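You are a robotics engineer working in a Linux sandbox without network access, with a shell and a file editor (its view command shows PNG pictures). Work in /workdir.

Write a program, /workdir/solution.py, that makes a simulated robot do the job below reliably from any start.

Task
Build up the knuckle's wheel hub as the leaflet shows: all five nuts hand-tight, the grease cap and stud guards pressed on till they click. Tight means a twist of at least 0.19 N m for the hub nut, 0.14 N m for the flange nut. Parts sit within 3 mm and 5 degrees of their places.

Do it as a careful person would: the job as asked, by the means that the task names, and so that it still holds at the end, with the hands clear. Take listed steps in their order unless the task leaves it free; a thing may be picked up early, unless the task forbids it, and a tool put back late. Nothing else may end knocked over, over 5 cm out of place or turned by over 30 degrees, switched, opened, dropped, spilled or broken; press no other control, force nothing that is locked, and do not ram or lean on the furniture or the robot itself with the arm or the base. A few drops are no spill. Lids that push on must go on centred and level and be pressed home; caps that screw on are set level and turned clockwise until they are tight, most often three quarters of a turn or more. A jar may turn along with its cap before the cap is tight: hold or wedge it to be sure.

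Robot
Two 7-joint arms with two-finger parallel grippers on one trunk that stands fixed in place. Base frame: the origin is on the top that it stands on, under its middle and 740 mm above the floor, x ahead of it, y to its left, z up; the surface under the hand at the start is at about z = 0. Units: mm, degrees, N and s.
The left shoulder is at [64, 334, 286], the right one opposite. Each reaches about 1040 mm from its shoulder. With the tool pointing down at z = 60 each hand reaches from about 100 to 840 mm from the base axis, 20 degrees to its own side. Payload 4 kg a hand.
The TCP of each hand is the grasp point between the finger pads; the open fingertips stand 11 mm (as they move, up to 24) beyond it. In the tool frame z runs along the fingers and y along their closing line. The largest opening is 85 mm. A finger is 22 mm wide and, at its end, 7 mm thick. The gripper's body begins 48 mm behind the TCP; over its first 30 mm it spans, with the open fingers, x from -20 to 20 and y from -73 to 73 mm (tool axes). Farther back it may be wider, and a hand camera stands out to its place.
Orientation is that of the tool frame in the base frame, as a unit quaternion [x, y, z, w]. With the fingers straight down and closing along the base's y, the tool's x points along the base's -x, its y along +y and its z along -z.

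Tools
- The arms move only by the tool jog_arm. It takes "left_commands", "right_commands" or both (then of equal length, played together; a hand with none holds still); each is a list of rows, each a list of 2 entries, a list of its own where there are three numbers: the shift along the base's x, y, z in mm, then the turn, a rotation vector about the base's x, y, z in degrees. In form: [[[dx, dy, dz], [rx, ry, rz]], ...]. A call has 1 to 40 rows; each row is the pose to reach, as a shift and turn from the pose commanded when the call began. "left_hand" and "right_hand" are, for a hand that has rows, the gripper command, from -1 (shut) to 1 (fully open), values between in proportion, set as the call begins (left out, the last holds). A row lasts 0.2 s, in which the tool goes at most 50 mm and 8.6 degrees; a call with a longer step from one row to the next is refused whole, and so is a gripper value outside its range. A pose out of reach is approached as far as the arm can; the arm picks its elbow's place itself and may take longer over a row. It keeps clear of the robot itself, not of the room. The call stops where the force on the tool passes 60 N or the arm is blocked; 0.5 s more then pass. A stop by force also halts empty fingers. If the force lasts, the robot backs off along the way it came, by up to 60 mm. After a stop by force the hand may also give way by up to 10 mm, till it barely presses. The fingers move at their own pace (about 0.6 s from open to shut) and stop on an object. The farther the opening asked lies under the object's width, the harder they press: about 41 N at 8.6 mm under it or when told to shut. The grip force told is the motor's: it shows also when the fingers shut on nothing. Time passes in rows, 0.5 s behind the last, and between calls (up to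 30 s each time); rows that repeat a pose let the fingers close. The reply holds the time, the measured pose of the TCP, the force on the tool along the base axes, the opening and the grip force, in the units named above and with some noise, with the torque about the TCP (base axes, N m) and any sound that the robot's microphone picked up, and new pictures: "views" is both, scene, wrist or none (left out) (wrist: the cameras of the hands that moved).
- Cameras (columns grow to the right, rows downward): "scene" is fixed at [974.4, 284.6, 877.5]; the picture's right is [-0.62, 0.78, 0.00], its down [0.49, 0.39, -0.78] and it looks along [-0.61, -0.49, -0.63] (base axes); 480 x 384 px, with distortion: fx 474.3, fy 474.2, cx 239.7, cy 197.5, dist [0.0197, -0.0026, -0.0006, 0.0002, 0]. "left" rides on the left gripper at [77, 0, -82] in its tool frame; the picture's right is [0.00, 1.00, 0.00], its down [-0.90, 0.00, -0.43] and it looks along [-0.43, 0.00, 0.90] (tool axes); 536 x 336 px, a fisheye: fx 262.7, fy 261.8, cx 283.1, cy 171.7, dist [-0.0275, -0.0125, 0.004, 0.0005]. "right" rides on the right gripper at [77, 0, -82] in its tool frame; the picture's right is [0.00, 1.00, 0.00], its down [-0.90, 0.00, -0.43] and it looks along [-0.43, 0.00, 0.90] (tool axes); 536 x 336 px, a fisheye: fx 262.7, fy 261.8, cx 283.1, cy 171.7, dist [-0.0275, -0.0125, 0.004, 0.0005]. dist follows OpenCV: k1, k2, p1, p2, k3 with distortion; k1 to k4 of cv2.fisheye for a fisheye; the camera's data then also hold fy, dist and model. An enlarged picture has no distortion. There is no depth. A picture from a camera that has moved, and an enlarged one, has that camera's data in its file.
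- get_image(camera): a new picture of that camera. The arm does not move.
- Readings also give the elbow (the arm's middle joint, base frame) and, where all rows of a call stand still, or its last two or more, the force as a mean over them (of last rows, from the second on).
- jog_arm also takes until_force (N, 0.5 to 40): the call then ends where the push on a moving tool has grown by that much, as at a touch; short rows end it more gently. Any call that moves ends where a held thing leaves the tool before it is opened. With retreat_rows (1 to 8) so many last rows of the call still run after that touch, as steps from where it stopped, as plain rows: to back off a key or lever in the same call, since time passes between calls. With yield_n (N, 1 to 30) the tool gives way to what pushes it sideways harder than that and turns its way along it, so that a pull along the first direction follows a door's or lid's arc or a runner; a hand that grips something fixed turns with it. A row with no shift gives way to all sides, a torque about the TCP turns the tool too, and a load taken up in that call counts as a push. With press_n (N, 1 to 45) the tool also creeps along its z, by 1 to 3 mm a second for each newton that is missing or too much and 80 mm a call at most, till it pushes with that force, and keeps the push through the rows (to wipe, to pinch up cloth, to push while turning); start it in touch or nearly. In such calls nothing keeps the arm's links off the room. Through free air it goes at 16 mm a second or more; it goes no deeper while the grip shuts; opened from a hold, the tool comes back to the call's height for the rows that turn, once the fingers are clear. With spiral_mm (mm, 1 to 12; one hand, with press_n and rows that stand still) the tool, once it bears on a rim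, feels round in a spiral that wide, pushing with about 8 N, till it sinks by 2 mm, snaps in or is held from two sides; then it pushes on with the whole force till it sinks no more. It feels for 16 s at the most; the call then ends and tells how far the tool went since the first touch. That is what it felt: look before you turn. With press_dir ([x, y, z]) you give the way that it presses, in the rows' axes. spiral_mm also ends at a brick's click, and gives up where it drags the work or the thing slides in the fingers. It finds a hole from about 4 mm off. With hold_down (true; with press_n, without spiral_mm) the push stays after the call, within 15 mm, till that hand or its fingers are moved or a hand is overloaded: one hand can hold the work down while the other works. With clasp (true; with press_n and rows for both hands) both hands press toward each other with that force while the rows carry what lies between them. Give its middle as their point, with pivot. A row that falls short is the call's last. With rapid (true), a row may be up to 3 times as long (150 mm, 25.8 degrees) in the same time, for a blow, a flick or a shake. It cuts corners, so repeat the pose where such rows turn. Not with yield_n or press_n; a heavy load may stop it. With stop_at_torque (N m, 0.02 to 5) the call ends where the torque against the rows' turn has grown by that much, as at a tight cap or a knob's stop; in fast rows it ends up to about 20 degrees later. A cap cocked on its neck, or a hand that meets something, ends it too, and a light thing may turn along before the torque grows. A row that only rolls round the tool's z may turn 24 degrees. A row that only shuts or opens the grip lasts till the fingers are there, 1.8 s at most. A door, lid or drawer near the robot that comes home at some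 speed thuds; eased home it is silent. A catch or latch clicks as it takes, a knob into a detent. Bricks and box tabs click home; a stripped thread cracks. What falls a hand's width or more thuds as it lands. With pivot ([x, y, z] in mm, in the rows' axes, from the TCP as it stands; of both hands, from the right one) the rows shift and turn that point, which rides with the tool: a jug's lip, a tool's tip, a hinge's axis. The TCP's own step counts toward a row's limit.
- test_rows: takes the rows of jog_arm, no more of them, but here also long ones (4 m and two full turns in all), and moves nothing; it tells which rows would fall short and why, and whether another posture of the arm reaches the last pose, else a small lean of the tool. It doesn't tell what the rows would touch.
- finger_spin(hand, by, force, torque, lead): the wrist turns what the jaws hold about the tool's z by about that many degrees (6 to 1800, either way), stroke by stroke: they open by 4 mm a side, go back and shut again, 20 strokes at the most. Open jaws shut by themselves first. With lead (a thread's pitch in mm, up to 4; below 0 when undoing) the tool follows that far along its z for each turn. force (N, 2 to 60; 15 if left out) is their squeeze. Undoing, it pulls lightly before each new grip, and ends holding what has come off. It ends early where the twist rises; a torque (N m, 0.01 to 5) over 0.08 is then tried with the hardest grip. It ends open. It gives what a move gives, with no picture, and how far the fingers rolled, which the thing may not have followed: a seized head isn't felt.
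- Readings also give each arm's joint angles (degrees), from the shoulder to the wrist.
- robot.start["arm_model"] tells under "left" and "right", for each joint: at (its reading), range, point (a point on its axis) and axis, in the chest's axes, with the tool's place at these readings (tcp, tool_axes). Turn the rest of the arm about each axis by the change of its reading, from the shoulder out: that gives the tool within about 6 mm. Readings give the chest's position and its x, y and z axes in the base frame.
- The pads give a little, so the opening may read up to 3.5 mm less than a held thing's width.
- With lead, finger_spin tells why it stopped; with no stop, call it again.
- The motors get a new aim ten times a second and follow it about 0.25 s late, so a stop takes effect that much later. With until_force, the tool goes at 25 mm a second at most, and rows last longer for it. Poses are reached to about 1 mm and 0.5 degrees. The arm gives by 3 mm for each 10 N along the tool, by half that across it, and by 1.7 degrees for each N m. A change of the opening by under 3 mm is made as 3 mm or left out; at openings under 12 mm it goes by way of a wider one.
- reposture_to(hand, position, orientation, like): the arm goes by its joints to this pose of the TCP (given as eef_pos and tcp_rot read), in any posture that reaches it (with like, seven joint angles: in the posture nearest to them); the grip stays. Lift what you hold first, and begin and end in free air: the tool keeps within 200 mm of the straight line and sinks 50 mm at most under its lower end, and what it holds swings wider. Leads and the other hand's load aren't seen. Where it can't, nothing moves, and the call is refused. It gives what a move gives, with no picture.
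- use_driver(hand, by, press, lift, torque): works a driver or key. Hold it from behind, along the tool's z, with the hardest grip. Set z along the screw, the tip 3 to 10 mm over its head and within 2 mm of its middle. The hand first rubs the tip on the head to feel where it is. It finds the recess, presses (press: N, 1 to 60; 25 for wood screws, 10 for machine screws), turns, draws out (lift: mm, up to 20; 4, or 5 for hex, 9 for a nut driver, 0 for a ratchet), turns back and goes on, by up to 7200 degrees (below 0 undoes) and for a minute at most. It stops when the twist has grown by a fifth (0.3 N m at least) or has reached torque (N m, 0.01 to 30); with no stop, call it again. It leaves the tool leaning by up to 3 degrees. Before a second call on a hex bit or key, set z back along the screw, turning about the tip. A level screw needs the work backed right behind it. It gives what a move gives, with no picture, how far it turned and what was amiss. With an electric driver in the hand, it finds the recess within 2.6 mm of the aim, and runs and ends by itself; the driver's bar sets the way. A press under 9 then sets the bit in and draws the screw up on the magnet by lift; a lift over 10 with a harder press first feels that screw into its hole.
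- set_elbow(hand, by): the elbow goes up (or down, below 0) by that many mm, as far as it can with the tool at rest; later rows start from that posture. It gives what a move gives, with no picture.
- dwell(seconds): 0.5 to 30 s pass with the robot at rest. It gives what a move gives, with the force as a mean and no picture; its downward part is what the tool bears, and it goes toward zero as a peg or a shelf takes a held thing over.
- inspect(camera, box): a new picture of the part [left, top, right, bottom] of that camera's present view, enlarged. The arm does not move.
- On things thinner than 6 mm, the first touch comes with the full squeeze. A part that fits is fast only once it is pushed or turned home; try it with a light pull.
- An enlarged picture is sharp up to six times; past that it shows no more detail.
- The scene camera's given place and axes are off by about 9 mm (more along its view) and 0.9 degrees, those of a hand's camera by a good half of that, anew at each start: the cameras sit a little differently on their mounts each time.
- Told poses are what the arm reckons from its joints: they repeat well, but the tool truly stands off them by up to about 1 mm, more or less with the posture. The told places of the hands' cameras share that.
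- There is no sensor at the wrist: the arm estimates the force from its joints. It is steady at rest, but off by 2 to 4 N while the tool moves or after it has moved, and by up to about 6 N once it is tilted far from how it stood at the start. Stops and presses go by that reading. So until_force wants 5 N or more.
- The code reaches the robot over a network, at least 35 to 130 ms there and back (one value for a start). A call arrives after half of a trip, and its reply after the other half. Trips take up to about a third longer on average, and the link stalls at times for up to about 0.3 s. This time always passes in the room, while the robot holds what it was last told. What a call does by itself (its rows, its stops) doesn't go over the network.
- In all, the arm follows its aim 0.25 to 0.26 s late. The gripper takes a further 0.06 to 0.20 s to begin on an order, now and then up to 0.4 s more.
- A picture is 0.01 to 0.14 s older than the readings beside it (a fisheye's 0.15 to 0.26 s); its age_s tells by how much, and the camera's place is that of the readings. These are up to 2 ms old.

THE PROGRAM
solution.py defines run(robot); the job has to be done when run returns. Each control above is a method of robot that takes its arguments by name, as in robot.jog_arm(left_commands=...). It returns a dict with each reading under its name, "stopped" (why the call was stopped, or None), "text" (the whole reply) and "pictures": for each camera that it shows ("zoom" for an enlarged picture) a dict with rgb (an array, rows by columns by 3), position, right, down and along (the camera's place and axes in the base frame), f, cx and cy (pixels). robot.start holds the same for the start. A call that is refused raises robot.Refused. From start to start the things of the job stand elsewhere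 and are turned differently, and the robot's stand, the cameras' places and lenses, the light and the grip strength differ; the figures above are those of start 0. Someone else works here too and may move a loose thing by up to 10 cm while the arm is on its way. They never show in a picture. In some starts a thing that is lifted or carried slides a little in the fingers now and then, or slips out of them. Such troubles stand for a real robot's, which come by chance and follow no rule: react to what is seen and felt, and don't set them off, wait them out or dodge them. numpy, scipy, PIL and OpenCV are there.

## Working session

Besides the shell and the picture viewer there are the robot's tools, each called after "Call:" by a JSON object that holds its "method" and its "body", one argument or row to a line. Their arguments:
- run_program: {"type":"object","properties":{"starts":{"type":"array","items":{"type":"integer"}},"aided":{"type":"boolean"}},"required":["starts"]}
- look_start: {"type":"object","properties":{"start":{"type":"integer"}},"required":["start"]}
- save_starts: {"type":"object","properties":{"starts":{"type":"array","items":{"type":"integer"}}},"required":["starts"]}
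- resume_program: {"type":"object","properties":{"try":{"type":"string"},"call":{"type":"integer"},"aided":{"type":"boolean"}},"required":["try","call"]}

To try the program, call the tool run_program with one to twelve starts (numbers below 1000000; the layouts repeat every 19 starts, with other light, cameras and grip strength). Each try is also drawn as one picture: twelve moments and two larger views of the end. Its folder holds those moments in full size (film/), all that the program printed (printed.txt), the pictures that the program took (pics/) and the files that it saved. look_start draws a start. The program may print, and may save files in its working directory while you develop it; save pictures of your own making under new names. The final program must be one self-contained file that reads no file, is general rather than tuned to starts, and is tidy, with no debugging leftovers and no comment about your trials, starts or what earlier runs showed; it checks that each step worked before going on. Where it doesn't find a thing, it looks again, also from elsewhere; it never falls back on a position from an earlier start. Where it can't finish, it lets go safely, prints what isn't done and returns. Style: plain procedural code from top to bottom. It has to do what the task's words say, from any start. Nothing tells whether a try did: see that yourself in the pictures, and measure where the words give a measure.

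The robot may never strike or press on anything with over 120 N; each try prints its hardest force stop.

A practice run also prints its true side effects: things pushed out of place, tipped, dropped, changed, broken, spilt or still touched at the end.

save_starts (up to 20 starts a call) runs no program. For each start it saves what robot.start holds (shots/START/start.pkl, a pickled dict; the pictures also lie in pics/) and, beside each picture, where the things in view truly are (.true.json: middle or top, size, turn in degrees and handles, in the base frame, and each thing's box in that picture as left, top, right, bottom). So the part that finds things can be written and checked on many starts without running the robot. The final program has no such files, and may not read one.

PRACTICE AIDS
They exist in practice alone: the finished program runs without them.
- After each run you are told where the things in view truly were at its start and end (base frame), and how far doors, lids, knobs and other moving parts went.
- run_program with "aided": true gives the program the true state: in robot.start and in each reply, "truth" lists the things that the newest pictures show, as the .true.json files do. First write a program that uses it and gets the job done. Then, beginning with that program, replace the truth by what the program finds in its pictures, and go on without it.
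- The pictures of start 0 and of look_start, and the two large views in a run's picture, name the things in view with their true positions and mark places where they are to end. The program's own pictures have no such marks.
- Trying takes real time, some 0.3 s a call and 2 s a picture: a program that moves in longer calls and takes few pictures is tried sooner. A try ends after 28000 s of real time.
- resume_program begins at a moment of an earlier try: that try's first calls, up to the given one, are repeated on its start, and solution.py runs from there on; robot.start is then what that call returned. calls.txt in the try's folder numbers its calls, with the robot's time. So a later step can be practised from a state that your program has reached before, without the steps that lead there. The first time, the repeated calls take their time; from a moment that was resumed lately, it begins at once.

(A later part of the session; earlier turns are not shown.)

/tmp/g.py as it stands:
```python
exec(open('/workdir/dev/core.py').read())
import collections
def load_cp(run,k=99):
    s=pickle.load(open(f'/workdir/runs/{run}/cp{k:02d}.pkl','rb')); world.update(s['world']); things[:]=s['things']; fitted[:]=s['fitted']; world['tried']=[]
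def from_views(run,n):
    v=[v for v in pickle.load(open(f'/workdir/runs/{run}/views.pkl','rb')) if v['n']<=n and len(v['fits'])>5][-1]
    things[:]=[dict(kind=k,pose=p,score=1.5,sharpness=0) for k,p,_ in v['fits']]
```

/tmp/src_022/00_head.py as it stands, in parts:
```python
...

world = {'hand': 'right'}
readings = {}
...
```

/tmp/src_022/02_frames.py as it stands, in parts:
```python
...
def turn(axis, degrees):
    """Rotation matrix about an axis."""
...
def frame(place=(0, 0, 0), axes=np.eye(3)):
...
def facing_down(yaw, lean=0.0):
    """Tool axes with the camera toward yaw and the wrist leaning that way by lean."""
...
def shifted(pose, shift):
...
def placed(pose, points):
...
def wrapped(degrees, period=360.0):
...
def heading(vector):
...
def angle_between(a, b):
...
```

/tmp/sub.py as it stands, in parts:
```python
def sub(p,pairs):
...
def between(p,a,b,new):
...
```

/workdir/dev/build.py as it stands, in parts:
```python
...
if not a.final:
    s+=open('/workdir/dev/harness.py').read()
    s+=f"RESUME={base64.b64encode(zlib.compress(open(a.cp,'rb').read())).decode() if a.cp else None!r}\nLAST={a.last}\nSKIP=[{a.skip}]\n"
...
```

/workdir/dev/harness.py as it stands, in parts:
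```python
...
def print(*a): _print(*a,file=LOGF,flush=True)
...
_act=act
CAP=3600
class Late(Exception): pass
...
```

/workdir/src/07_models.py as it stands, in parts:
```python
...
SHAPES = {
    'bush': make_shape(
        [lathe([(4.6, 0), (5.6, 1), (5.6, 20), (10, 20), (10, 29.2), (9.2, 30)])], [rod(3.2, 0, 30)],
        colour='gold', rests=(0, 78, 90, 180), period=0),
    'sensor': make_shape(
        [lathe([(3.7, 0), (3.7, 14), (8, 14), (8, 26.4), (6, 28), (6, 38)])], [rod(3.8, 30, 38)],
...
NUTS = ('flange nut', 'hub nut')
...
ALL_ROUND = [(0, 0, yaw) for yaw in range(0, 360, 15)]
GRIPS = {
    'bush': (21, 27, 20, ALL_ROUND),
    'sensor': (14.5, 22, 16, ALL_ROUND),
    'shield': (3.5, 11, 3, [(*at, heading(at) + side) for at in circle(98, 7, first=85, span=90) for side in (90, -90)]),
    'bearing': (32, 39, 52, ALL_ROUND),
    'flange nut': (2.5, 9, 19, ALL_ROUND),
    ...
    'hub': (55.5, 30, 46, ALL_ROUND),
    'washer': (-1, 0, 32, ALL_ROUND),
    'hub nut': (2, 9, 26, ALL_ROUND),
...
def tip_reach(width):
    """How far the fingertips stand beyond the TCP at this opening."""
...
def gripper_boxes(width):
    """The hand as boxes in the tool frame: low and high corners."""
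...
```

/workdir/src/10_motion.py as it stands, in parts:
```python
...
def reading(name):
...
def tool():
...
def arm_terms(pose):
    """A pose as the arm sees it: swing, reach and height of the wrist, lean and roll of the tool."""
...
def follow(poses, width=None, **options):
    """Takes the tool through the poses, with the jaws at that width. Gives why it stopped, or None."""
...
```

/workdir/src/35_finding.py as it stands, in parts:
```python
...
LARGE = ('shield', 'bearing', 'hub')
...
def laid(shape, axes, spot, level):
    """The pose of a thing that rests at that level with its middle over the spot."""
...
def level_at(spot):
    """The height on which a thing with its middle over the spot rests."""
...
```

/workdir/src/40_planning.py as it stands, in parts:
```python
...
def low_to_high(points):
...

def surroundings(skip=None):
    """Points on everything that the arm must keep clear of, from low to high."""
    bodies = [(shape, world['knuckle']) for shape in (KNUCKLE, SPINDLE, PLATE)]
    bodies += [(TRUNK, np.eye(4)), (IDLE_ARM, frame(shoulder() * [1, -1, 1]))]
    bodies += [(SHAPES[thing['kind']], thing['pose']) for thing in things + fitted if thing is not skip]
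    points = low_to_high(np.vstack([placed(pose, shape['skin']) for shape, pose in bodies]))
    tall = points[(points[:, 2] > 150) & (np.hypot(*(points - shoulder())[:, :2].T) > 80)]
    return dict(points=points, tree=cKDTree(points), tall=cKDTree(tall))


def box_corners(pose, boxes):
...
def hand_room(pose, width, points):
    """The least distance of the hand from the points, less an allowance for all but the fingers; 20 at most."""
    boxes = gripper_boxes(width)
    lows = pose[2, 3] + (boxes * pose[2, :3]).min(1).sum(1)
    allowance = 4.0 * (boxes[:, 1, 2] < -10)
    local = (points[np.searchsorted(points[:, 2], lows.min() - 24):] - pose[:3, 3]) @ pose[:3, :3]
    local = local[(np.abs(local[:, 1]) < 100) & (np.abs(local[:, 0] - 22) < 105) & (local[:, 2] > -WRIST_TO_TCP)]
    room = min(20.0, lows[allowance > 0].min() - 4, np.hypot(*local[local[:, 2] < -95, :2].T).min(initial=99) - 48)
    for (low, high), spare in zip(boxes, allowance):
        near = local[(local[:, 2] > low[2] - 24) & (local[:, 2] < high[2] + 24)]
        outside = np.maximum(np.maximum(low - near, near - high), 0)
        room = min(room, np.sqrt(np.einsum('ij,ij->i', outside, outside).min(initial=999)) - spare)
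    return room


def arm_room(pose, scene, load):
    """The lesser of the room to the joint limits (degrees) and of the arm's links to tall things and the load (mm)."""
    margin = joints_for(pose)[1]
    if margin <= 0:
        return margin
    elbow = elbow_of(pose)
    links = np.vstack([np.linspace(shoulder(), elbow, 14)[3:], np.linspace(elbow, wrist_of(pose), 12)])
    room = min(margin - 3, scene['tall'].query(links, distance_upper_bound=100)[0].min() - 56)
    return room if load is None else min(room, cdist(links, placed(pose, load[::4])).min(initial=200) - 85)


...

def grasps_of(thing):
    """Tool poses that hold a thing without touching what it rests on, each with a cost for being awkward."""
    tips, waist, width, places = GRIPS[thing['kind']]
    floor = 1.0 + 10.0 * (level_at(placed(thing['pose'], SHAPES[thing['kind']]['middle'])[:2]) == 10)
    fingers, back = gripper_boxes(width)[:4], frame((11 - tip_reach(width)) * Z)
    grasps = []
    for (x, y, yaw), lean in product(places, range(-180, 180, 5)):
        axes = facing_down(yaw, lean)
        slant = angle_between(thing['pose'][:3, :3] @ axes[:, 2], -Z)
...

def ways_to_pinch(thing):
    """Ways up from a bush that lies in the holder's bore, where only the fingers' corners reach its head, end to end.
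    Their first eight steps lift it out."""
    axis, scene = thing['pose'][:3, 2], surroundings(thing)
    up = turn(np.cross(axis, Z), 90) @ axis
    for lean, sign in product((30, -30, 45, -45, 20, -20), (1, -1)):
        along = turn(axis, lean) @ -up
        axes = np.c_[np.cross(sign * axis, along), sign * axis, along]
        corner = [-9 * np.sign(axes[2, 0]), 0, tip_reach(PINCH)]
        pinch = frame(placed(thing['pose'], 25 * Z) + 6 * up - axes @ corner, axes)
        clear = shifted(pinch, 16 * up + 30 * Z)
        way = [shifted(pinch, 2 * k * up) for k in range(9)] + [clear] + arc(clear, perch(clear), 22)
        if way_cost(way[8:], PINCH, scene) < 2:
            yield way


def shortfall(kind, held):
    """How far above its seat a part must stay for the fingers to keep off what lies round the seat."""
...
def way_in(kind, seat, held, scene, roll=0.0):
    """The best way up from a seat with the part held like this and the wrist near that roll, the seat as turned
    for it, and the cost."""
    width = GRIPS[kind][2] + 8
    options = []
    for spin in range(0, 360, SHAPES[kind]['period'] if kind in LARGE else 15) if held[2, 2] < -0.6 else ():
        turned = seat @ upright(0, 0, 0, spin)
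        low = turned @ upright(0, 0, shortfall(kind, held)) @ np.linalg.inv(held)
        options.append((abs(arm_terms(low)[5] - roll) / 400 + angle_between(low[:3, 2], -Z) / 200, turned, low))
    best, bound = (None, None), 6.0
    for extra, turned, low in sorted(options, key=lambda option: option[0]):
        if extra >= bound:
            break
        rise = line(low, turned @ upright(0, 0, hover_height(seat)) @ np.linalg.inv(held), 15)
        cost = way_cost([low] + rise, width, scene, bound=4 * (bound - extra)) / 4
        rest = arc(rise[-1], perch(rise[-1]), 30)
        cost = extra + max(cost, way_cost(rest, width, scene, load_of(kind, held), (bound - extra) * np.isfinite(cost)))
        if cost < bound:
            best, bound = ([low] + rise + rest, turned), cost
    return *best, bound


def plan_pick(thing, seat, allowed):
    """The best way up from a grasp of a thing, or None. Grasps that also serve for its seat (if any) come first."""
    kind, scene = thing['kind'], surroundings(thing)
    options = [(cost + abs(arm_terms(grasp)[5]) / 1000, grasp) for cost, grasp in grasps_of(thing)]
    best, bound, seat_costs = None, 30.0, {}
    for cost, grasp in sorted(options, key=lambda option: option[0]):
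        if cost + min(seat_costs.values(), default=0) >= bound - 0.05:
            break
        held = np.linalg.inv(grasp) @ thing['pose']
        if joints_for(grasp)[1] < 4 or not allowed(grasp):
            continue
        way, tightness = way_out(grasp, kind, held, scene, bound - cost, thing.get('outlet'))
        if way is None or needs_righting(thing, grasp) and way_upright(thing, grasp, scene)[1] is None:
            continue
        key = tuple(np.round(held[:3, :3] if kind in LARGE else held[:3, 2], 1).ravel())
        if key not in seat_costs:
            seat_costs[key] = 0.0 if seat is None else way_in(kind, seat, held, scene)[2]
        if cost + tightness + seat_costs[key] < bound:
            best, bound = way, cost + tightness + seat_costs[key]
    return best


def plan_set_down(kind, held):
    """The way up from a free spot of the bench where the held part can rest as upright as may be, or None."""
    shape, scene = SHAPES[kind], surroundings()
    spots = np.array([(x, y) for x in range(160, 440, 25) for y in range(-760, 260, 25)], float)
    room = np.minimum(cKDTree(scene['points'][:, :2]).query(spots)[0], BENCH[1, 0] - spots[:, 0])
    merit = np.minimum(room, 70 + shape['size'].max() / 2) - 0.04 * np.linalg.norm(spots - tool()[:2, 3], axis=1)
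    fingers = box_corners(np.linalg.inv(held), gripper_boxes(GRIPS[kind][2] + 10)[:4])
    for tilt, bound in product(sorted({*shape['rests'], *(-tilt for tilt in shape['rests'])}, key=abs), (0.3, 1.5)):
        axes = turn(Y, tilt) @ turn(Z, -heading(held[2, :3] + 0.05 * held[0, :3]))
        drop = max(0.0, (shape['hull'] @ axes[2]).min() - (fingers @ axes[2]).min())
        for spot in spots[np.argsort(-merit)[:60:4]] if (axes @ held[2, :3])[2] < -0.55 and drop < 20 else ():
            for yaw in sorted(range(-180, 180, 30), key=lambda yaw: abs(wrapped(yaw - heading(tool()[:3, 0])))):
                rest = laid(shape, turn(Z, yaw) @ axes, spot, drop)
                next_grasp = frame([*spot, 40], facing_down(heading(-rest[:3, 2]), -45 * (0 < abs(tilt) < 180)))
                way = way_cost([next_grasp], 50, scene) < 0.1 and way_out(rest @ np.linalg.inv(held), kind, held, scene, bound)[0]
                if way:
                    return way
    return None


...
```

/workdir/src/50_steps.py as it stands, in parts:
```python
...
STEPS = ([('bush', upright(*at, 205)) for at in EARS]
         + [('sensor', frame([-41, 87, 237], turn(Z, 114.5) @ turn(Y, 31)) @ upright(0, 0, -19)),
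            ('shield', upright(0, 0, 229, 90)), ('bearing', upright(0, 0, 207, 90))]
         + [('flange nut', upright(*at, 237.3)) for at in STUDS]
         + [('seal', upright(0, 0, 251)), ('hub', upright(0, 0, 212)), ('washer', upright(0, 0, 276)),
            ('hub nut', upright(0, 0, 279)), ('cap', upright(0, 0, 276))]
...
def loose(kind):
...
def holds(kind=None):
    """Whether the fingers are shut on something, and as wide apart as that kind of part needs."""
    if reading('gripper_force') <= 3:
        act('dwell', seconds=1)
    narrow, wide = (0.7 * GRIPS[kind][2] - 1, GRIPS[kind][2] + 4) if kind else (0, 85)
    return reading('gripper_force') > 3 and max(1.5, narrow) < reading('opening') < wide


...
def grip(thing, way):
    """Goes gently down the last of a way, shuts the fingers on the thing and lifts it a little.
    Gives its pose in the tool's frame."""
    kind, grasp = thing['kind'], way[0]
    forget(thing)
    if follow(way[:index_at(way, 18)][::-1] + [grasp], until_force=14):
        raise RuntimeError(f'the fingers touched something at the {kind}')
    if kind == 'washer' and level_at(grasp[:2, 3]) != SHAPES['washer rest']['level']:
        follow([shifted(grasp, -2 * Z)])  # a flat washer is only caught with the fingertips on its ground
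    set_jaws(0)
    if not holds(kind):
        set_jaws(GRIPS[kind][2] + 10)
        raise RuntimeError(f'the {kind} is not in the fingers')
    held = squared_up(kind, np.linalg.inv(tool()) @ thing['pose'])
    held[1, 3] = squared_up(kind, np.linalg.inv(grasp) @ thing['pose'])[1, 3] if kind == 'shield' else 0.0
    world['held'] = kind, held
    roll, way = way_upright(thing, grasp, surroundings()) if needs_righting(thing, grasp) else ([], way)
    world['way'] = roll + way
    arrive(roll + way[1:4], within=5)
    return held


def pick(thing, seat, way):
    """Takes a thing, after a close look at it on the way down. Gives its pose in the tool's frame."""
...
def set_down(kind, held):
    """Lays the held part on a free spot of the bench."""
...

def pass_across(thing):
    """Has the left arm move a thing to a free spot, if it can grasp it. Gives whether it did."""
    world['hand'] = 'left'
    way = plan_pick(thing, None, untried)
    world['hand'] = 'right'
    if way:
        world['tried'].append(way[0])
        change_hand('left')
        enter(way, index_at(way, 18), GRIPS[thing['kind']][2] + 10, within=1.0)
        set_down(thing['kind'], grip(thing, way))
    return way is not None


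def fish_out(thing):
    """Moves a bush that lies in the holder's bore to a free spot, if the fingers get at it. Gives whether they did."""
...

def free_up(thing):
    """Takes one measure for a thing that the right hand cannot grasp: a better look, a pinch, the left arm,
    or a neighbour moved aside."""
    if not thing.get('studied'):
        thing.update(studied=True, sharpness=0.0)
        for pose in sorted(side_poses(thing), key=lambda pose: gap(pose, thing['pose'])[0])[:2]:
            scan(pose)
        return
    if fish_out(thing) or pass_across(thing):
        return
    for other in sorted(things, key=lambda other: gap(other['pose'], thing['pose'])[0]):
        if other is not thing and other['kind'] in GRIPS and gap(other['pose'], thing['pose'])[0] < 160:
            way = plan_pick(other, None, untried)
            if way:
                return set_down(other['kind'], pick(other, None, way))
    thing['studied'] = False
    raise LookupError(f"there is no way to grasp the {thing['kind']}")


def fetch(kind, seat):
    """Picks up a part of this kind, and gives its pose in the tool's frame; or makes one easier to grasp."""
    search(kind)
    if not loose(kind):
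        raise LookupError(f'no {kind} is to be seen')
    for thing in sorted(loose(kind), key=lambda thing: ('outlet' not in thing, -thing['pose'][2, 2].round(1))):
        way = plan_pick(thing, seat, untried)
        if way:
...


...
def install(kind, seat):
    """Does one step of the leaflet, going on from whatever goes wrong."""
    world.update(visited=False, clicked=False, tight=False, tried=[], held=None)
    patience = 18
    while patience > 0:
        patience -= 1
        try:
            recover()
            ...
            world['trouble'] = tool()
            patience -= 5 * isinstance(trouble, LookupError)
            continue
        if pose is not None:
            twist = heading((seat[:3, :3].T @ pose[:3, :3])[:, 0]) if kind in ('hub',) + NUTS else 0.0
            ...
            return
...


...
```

```bash
cd /workdir; cp -r src /tmp/src_025; cat > /tmp/e1.py <<'E'
exec(open('/tmp/sub.py').read())
sub('src/07_models.py',[("'washer': (-1, 0, 32, ALL_ROUND)","'washer': (-2, 0, 32, ALL_ROUND)")])
sub('src/00_head.py',[("world = {'hand': 'right'}","SPARE = 4.0  # kept free round the hand's body and the arm, unless nothing else helps\n\nworld = {'hand': 'right', 'spare': SPARE}")])
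sub('src/40_planning.py',[
("def surroundings(skip=None):","def surroundings(*ignored):"),
("for thing in things + fitted if thing is not skip]","for thing in things + fitted\n               if not any(thing is other for other in ignored)]"),
("""    allowance = 4.0 * (boxes[:, 1, 2] < -10)
""","""    body = boxes[:, 1, 2] < -10
"""),
("""    room = min(20.0, lows[allowance > 0].min() - 4, np.hypot(*local[local[:, 2] < -95, :2].T).min(initial=99) - 48)
    for (low, high), spare in zip(boxes, allowance):""",
"""    wrist = np.hypot(*local[local[:, 2] < -95, :2].T).min(initial=99) - 44
    room = min(20.0, min(lows[body].min(), wrist) - world['spare'])
    for (low, high), spare in zip(boxes, world['spare'] * body):"""),
("[0].min() - 56)","[0].min() - 52 - world['spare'])"),
("if held[2, 2] < -0.6 else ():","if serves else ():"),
("""    options = []
    for spin in range(0, 360, SHAPES""","""    serves = held[2, 2] < -0.6 and shortfall(kind, held) < 15
    options = []
    for spin in range(0, 360, SHAPES"""),
("def plan_pick(thing, seat, allowed):","def plan_pick(thing, seat, allowed, ignored=()):"),
("thing['kind'], surroundings(thing)\n    options","thing['kind'], surroundings(thing, *ignored)\n    options"),
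("""            for yaw in sorted(range(-180, 180, 30), key=lambda yaw: abs(wrapped(yaw - heading(tool()[:3, 0])))):
                rest = laid(shape, turn(Z, yaw) @ axes, spot, drop)
""","""            rests = [laid(shape, turn(Z, yaw) @ axes, spot, drop) for yaw in range(0, 360, 30)]
            for rest in sorted(rests, key=lambda rest: abs(arm_terms(rest @ np.linalg.inv(held))[5] - roll)):
"""),
("    shape, scene = SHAPES[kind], surroundings()\n    spots","    shape, scene, roll = SHAPES[kind], surroundings(), arm_terms(tool())[5]\n    spots"),
])
between('src/40_planning.py','def grasps_of(thing):','def ways_to_pinch','''def variants_of(thing, pads, from_above):
    """Other places of the finger pads on a small part, each with its extra cost: off centre, higher, canted, at an end."""
    tips, waist, width, _ = GRIPS[thing['kind']]
    axis, length = thing['pose'][:3, 2], SHAPES[thing['kind']]['size'][2]
    variants = [(1.5, shifted(pads, side * pads[:3, 1] + abs(side * pads[2, 1]) * Z)) for side in (3, -3)]
    if from_above and thing['kind'] != 'washer':
        variants += [(1.5, shifted(pads, side * np.cross(pads[:3, 1], axis))) for side in (5, -5)]
        variants += [(1.5, shifted(pads, 0.7 * (waist - tips) * axis))]
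        variants += [(abs(cant) / 8, shifted(pads, abs(cant) / 4 * axis) @ frame(axes=turn(X, cant)))
                     for cant in (12, -12, 24, -24) if width < 25]
    height, half = (pads[:3, 3] - thing['pose'][:3, 3]) @ axis, 11 * np.abs(axis @ pads[:3, [0, 2]]).sum()
    ends = [length - 7 + half] if from_above else [16 - half, 6 - half]
    return variants + [(4.0, shifted(pads, (end - height) * axis)) for end in ends if length > 20]


def grasps_of(thing):
    """Tool poses that hold a thing without touching what it rests on, each with a cost for being awkward."""
    kind = thing['kind']
    tips, waist, width, places = GRIPS[kind]
    floor = 1.0 + 10.0 * (level_at(placed(thing['pose'], SHAPES[kind]['middle'])[:2]) == 10)
    fingers, back = gripper_boxes(width)[:4], frame((11 - tip_reach(width)) * Z)
    grasps = []
    for (x, y, yaw), lean in product(places, range(-180, 180, 5)):
        axes = facing_down(yaw, lean)
        slant = angle_between(thing['pose'][:3, :3] @ axes[:, 2], -Z)
        incline = abs(thing['pose'][2, :3] @ axes[:, 1])
        if slant > 68 or incline > 0.3:
            continue
        cost = slant / 60 + max(0, slant - 50) / 10 + abs(lean) / 25 + 0.3 * (lean != 0) + 3 * incline
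        cost += abs(wrapped(yaw - 30, 60) * (kind in NUTS) + wrapped(yaw, 90) * (kind == 'hub')) / 30
        if kind == 'shield':
            cost += abs(wrapped(heading([x, y]) - 130)) / 60
        if kind == 'washer' and lean:  # only the fingers' low corners catch it
            x, y = 9.5 * np.sign(axes[2, 0]) * axes[:2, 0] - 11 * axes[:2, 2]
            cost += 1.5
        from_above = thing['pose'][2, 2] > 0.35 and abs(lean) < 70
        height = tips + 11 * (abs(axes[2, 2]) + abs(axes[2, 0])) if from_above else waist
        pads = thing['pose'] @ frame([x, y, height], axes)
        for extra, option in [(0.0, pads)] + ([] if kind in LARGE else variants_of(thing, pads, from_above)):
            rise = max(0.0, floor - (option @ back)[2, 3] - (fingers * option[2, :3]).min(1).sum(1).min())
            if rise < 12:
                grasps.append((cost + extra, shifted(option, rise * Z) @ back))
    return grasps


''')
sub('src/50_steps.py',[
("""    narrow, wide = (0.7 * GRIPS[kind][2] - 1, GRIPS[kind][2] + 4) if kind else (0, 85)
    return reading('gripper_force') > 3 and max(1.5, narrow) < reading('opening') < wide""",
"""    narrow = 1.5 if kind in (None, 'bush', 'sensor', 'shield') else 0.7 * GRIPS[kind][2] - 1
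    return reading('gripper_force') > 3 and narrow < reading('opening') < (GRIPS[kind][2] + 4 if kind else 85)"""),
("""        follow([shifted(grasp, -2 * Z)])  # a flat washer is only caught with the fingertips on its ground""",
"""        follow([tool()] * 4, press_n=8, press_dir=[0, 0, -1])  # it is only caught with the fingertips on its ground"""),
("""    world['hand'] = 'left'
    way = plan_pick(thing, None, untried)
    world['hand'] = 'right'
    if way:""","""    way = plan_for('left', thing)
    if way:"""),
("def pass_across(thing):","""def plan_for(hand, thing, ignored=()):
    world['hand'] = hand
    way = plan_pick(thing, None, untried, ignored)
    world['hand'] = 'right'
    return way


def pass_across(thing):"""),
("def free_up(thing):",'''def clear_round(thing):
    """Moves aside a part that keeps the hands from a thing, if there is one. Gives whether it did."""
    others = [other for other in things if other is not thing and other['kind'] in GRIPS]
    blocked_way = plan_for('right', thing, others) or plan_for('left', thing, others)
    for other in others if blocked_way else ():
        points = low_to_high(placed(other['pose'], SHAPES[other['kind']]['skin']))
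        room = min(hand_room(pose, GRIPS[thing['kind']][2] + 10, points) for pose in blocked_way)
        way = plan_pick(other, None, untried) if room < 2 else None
        if way:
            set_down(other['kind'], pick(other, None, way))
            return True
    return False


def free_up(thing):'''),
])
between('src/50_steps.py',"    if fish_out(thing) or pass_across(thing):","def fetch",'''    if not (fish_out(thing) or pass_across(thing) or clear_round(thing)):
        thing['studied'] = False
        raise LookupError(f"there is no way to grasp the {thing['kind']}")


''')
sub('src/50_steps.py',[
("""tried=[], held=None)
    patience = 18
    while patience > 0:
        patience -= 1
        try:""","""tried=[], held=None, spare=SPARE)
    dead_ends = 0
    for _ in range(26):
        try:"""),
("""            patience -= 5 * isinstance(trouble, LookupError)
            continue
""","""            if isinstance(trouble, LookupError):
                dead_ends += 1
                world['spare'] = 0.0
            if dead_ends > 3:
                break
            continue
"""),
])
E
python3 /tmp/e1.py; cat > /tmp/g5.py <<'E'
exec(open('/tmp/g.py').read())
def desc(way,t):
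    if way is None: return None
    h=np.linalg.inv(t['pose'])@way[0]
    return 'slant %.0f head %.0f pads %s cant %.0f n%d'%(angle_between(way[0][:3,2],-Z),heading(-way[0][:3,2]),placed(h,12*Z).round(),np.degrees(np.arcsin(h[2,1])),len(way))
rng=np.random.default_rng(0)
for run,k,n,kind,reps in (('025_start19',1,230,'bush',1),('025_start0',1,999,'bush',1),('025_start57',2,999,'sensor',3)):
    load_cp(run,k); from_views(run,n); t=loose(kind)[0]; P=t['pose']
    for rep in range(reps):
      t['pose']=shifted(P,np.r_[rng.uniform(-3,3,2),0]*(rep>0))
      for spare in (4,0):
        world['spare']=spare
        for h in ('right','left'):
            t0=time.time(); w=plan_for(h,t); print(run,t['pose'][:2,3],spare,h,desc(w,t),'%.0fs'%(time.time()-t0),flush=True)
E
export OMP_NUM_THREADS=1 OPENBLAS_NUM_THREADS=1; time python3 /tmp/g5.py
```

```text
025_start19 [ 416.86 -178.09] 4 right slant 17 head -10 pads [-12.   1.  -4.] cant -0 n24 1s
025_start19 [ 416.86 -178.09] 4 left slant 17 head -10 pads [-12.   1.  -4.] cant -0 n26 1s
025_start19 [ 416.86 -178.09] 0 right slant 8 head 5 pads [-10.   1.  -4.] cant 0 n24 1s
025_start19 [ 416.86 -178.09] 0 left slant 8 head 5 pads [-10.   1.  -4.] cant 0 n27 1s
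025_start0 [213.14 -63.9 ] 4 right None 5s
025_start0 [213.14 -63.9 ] 4 left None 6s
025_start0 [213.14 -63.9 ] 0 right None 5s
025_start0 [213.14 -63.9 ] 0 left None 6s
025_start57 [ 231.67 -256.65] 4 right None 9s
025_start57 [ 231.67 -256.65] 4 left slant 34 head 134 pads [-0.  0. 36.] cant -22 n25 14s
025_start57 [ 231.67 -256.65] 0 right slant 50 head 118 pads [-0.  1. 37.] cant -17 n30 9s
025_start57 [ 231.67 -256.65] 0 left slant 25 head 150 pads [-5.  3. 30.] cant 0 n24 10s
025_start57 [ 232.31 -255.28] 4 right None 9s
025_start57 [ 232.31 -255.28] 4 left slant 34 head 134 pads [-0.  0. 36.] cant -22 n25 13s
025_start57 [ 232.31 -255.28] 0 right slant 50 head 118 pads [-0.  1. 37.] cant -17 n30 9s
025_start57 [ 232.31 -255.28] 0 left slant 25 head 150 pads [-5.  3. 30.] cant 0 n24 11s
025_start57 [ 231.93 -254.04] 4 right slant 50 head 118 pads [-0.  1. 37.] cant -17 n30 9s
025_start57 [ 231.93 -254.04] 4 left slant 34 head 134 pads [-0.  0. 36.] cant -22 n25 13s
025_start57 [ 231.93 -254.04] 0 right slant 50 head 118 pads [-0.  1. 37.] cant -17 n30 8s
025_start57 [ 231.93 -254.04] 0 left slant 25 head 150 pads [-5.  3. 30.] cant 0 n24 12s
real	2m31.135s
user	2m30.786s
sys	0m0.216s
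```

```bash
cd /workdir; python3 - <<'E'
exec(open('/tmp/sub.py').read())
sub('src/40_planning.py',[("""    ends = [length - 7 + half] if from_above else [16 - half, 6 - half]
    return variants + [(4.0, shifted(pads, (end - height) * axis)) for end in ends if length > 20]""",
"""    ends = [(7, length - 7 + half)] if from_above else [(hold, hold - half) for hold in (16, 6, 3)]
    return variants + [(2.5 + 15 / hold, shifted(pads, (end - height) * axis)) for hold, end in ends if length > 20]""")])
sub('dev/harness.py',[("CAP=3600","CAP=4800")])
E
python3 dev/build.py; cat > /tmp/g6.py <<'E'
exec(open('/tmp/g.py').read())
import pyflakes
E
python3 -m pyflakes solution.py 2>&1 | head
```

```text
1797 lines
python3.13: No module named pyflakes
```

```bash
cd /workdir; cat > /tmp/g6.py <<'E'
exec(open('/tmp/g.py').read())
load_cp('022_start43',0); world['spare']=4.0
readings.update(right_eef_pos=[300,-100,400],right_tcp_rot=[0,1,0,0])
for kind,seat in [STEPS[i] for i in (0,2,3,4,5,9,10,11,12,13)]:
    t=loose(kind)[0]; t0=time.time(); S=world['knuckle']@seat; w=plan_pick(t,S,untried); h=np.linalg.inv(w[0])@t['pose']; t1=time.time()
    print(kind,'slant %.0f'%angle_between(w[0][:3,2],-Z),h[:3,3],'short %.1f'%shortfall(kind,h),way_in(kind,S,h,surroundings())[2].round(2),'%.1f'%(t1-t0), plan_set_down(kind,h) is not None,'%.1f'%(time.time()-t1))
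t=loose('washer')[0]
for c,g in grasps_of(t)[::130]:
    low=low_to_high(box_corners(g,gripper_boxes(32)[:1]))[0]; print('%.1f'%c,round(angle_between(g[:3,2],-Z)),((low-t['pose'][:3,3])@np.cross(g[:3,1],Z)).round(1),(low[2]-t['pose'][2,3]).round(1))
E
export OMP_NUM_THREADS=1 OPENBLAS_NUM_THREADS=1; time python3 /tmp/g6.py
```

```text
bush slant 0 [ 0.    0.   44.99] short 0.0 0.48 1.2 True 0.2
sensor slant 0 [-0.    0.   38.62] short 0.0 0.48 1.2 True 0.2
shield slant 0 [ -0.  -98.   27.6] short 0.0 0.06 0.4 True 0.1
bearing slant 0 [ 0.   0.  52.4] short 0.0 0.2 0.3 True 0.1
flange nut slant 30 [ 8.76  0.   28.2 ] short 0.0 0.2 2.9 True 0.1
seal slant 10 [ 2.42 -0.   22.13] short 0.0 0.06 0.7 True 0.1
hub slant 20 [23.8   0.   75.84] short 0.0 0.14 0.3 True 0.1
washer slant 0 [ 0.   -0.   21.18] short 5.4 0.02 0.5 True 0.1
hub nut slant 15 [ 4.05 -0.   27.78] short 0.0 0.13 1.2 True 0.1
cap slant 0 [ 0.    0.   24.88] short 0.0 0.02 0.8 True 0.1
7.0 65 0.6 -2.0
4.2 15 -1.4 -2.0
5.6 40 1.1 -2.0
4.4 45 -1.1 -2.0
3.9 10 1.5 -2.0
8.5 65 0.6 -2.0
2.9 20 -1.4 -2.0
5.3 35 1.2 -2.0
5.9 45 -1.1 -2.0
2.1 5 1.5 -2.0
7.7 60 0.7 -2.0
4.4 20 -1.4 -2.0
3.5 30 1.3 -2.0
6.1 50 -1.0 -2.0
3.6 5 1.5 -2.0
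real	0m12.105s
user	0m11.857s
sys	0m0.216s
```

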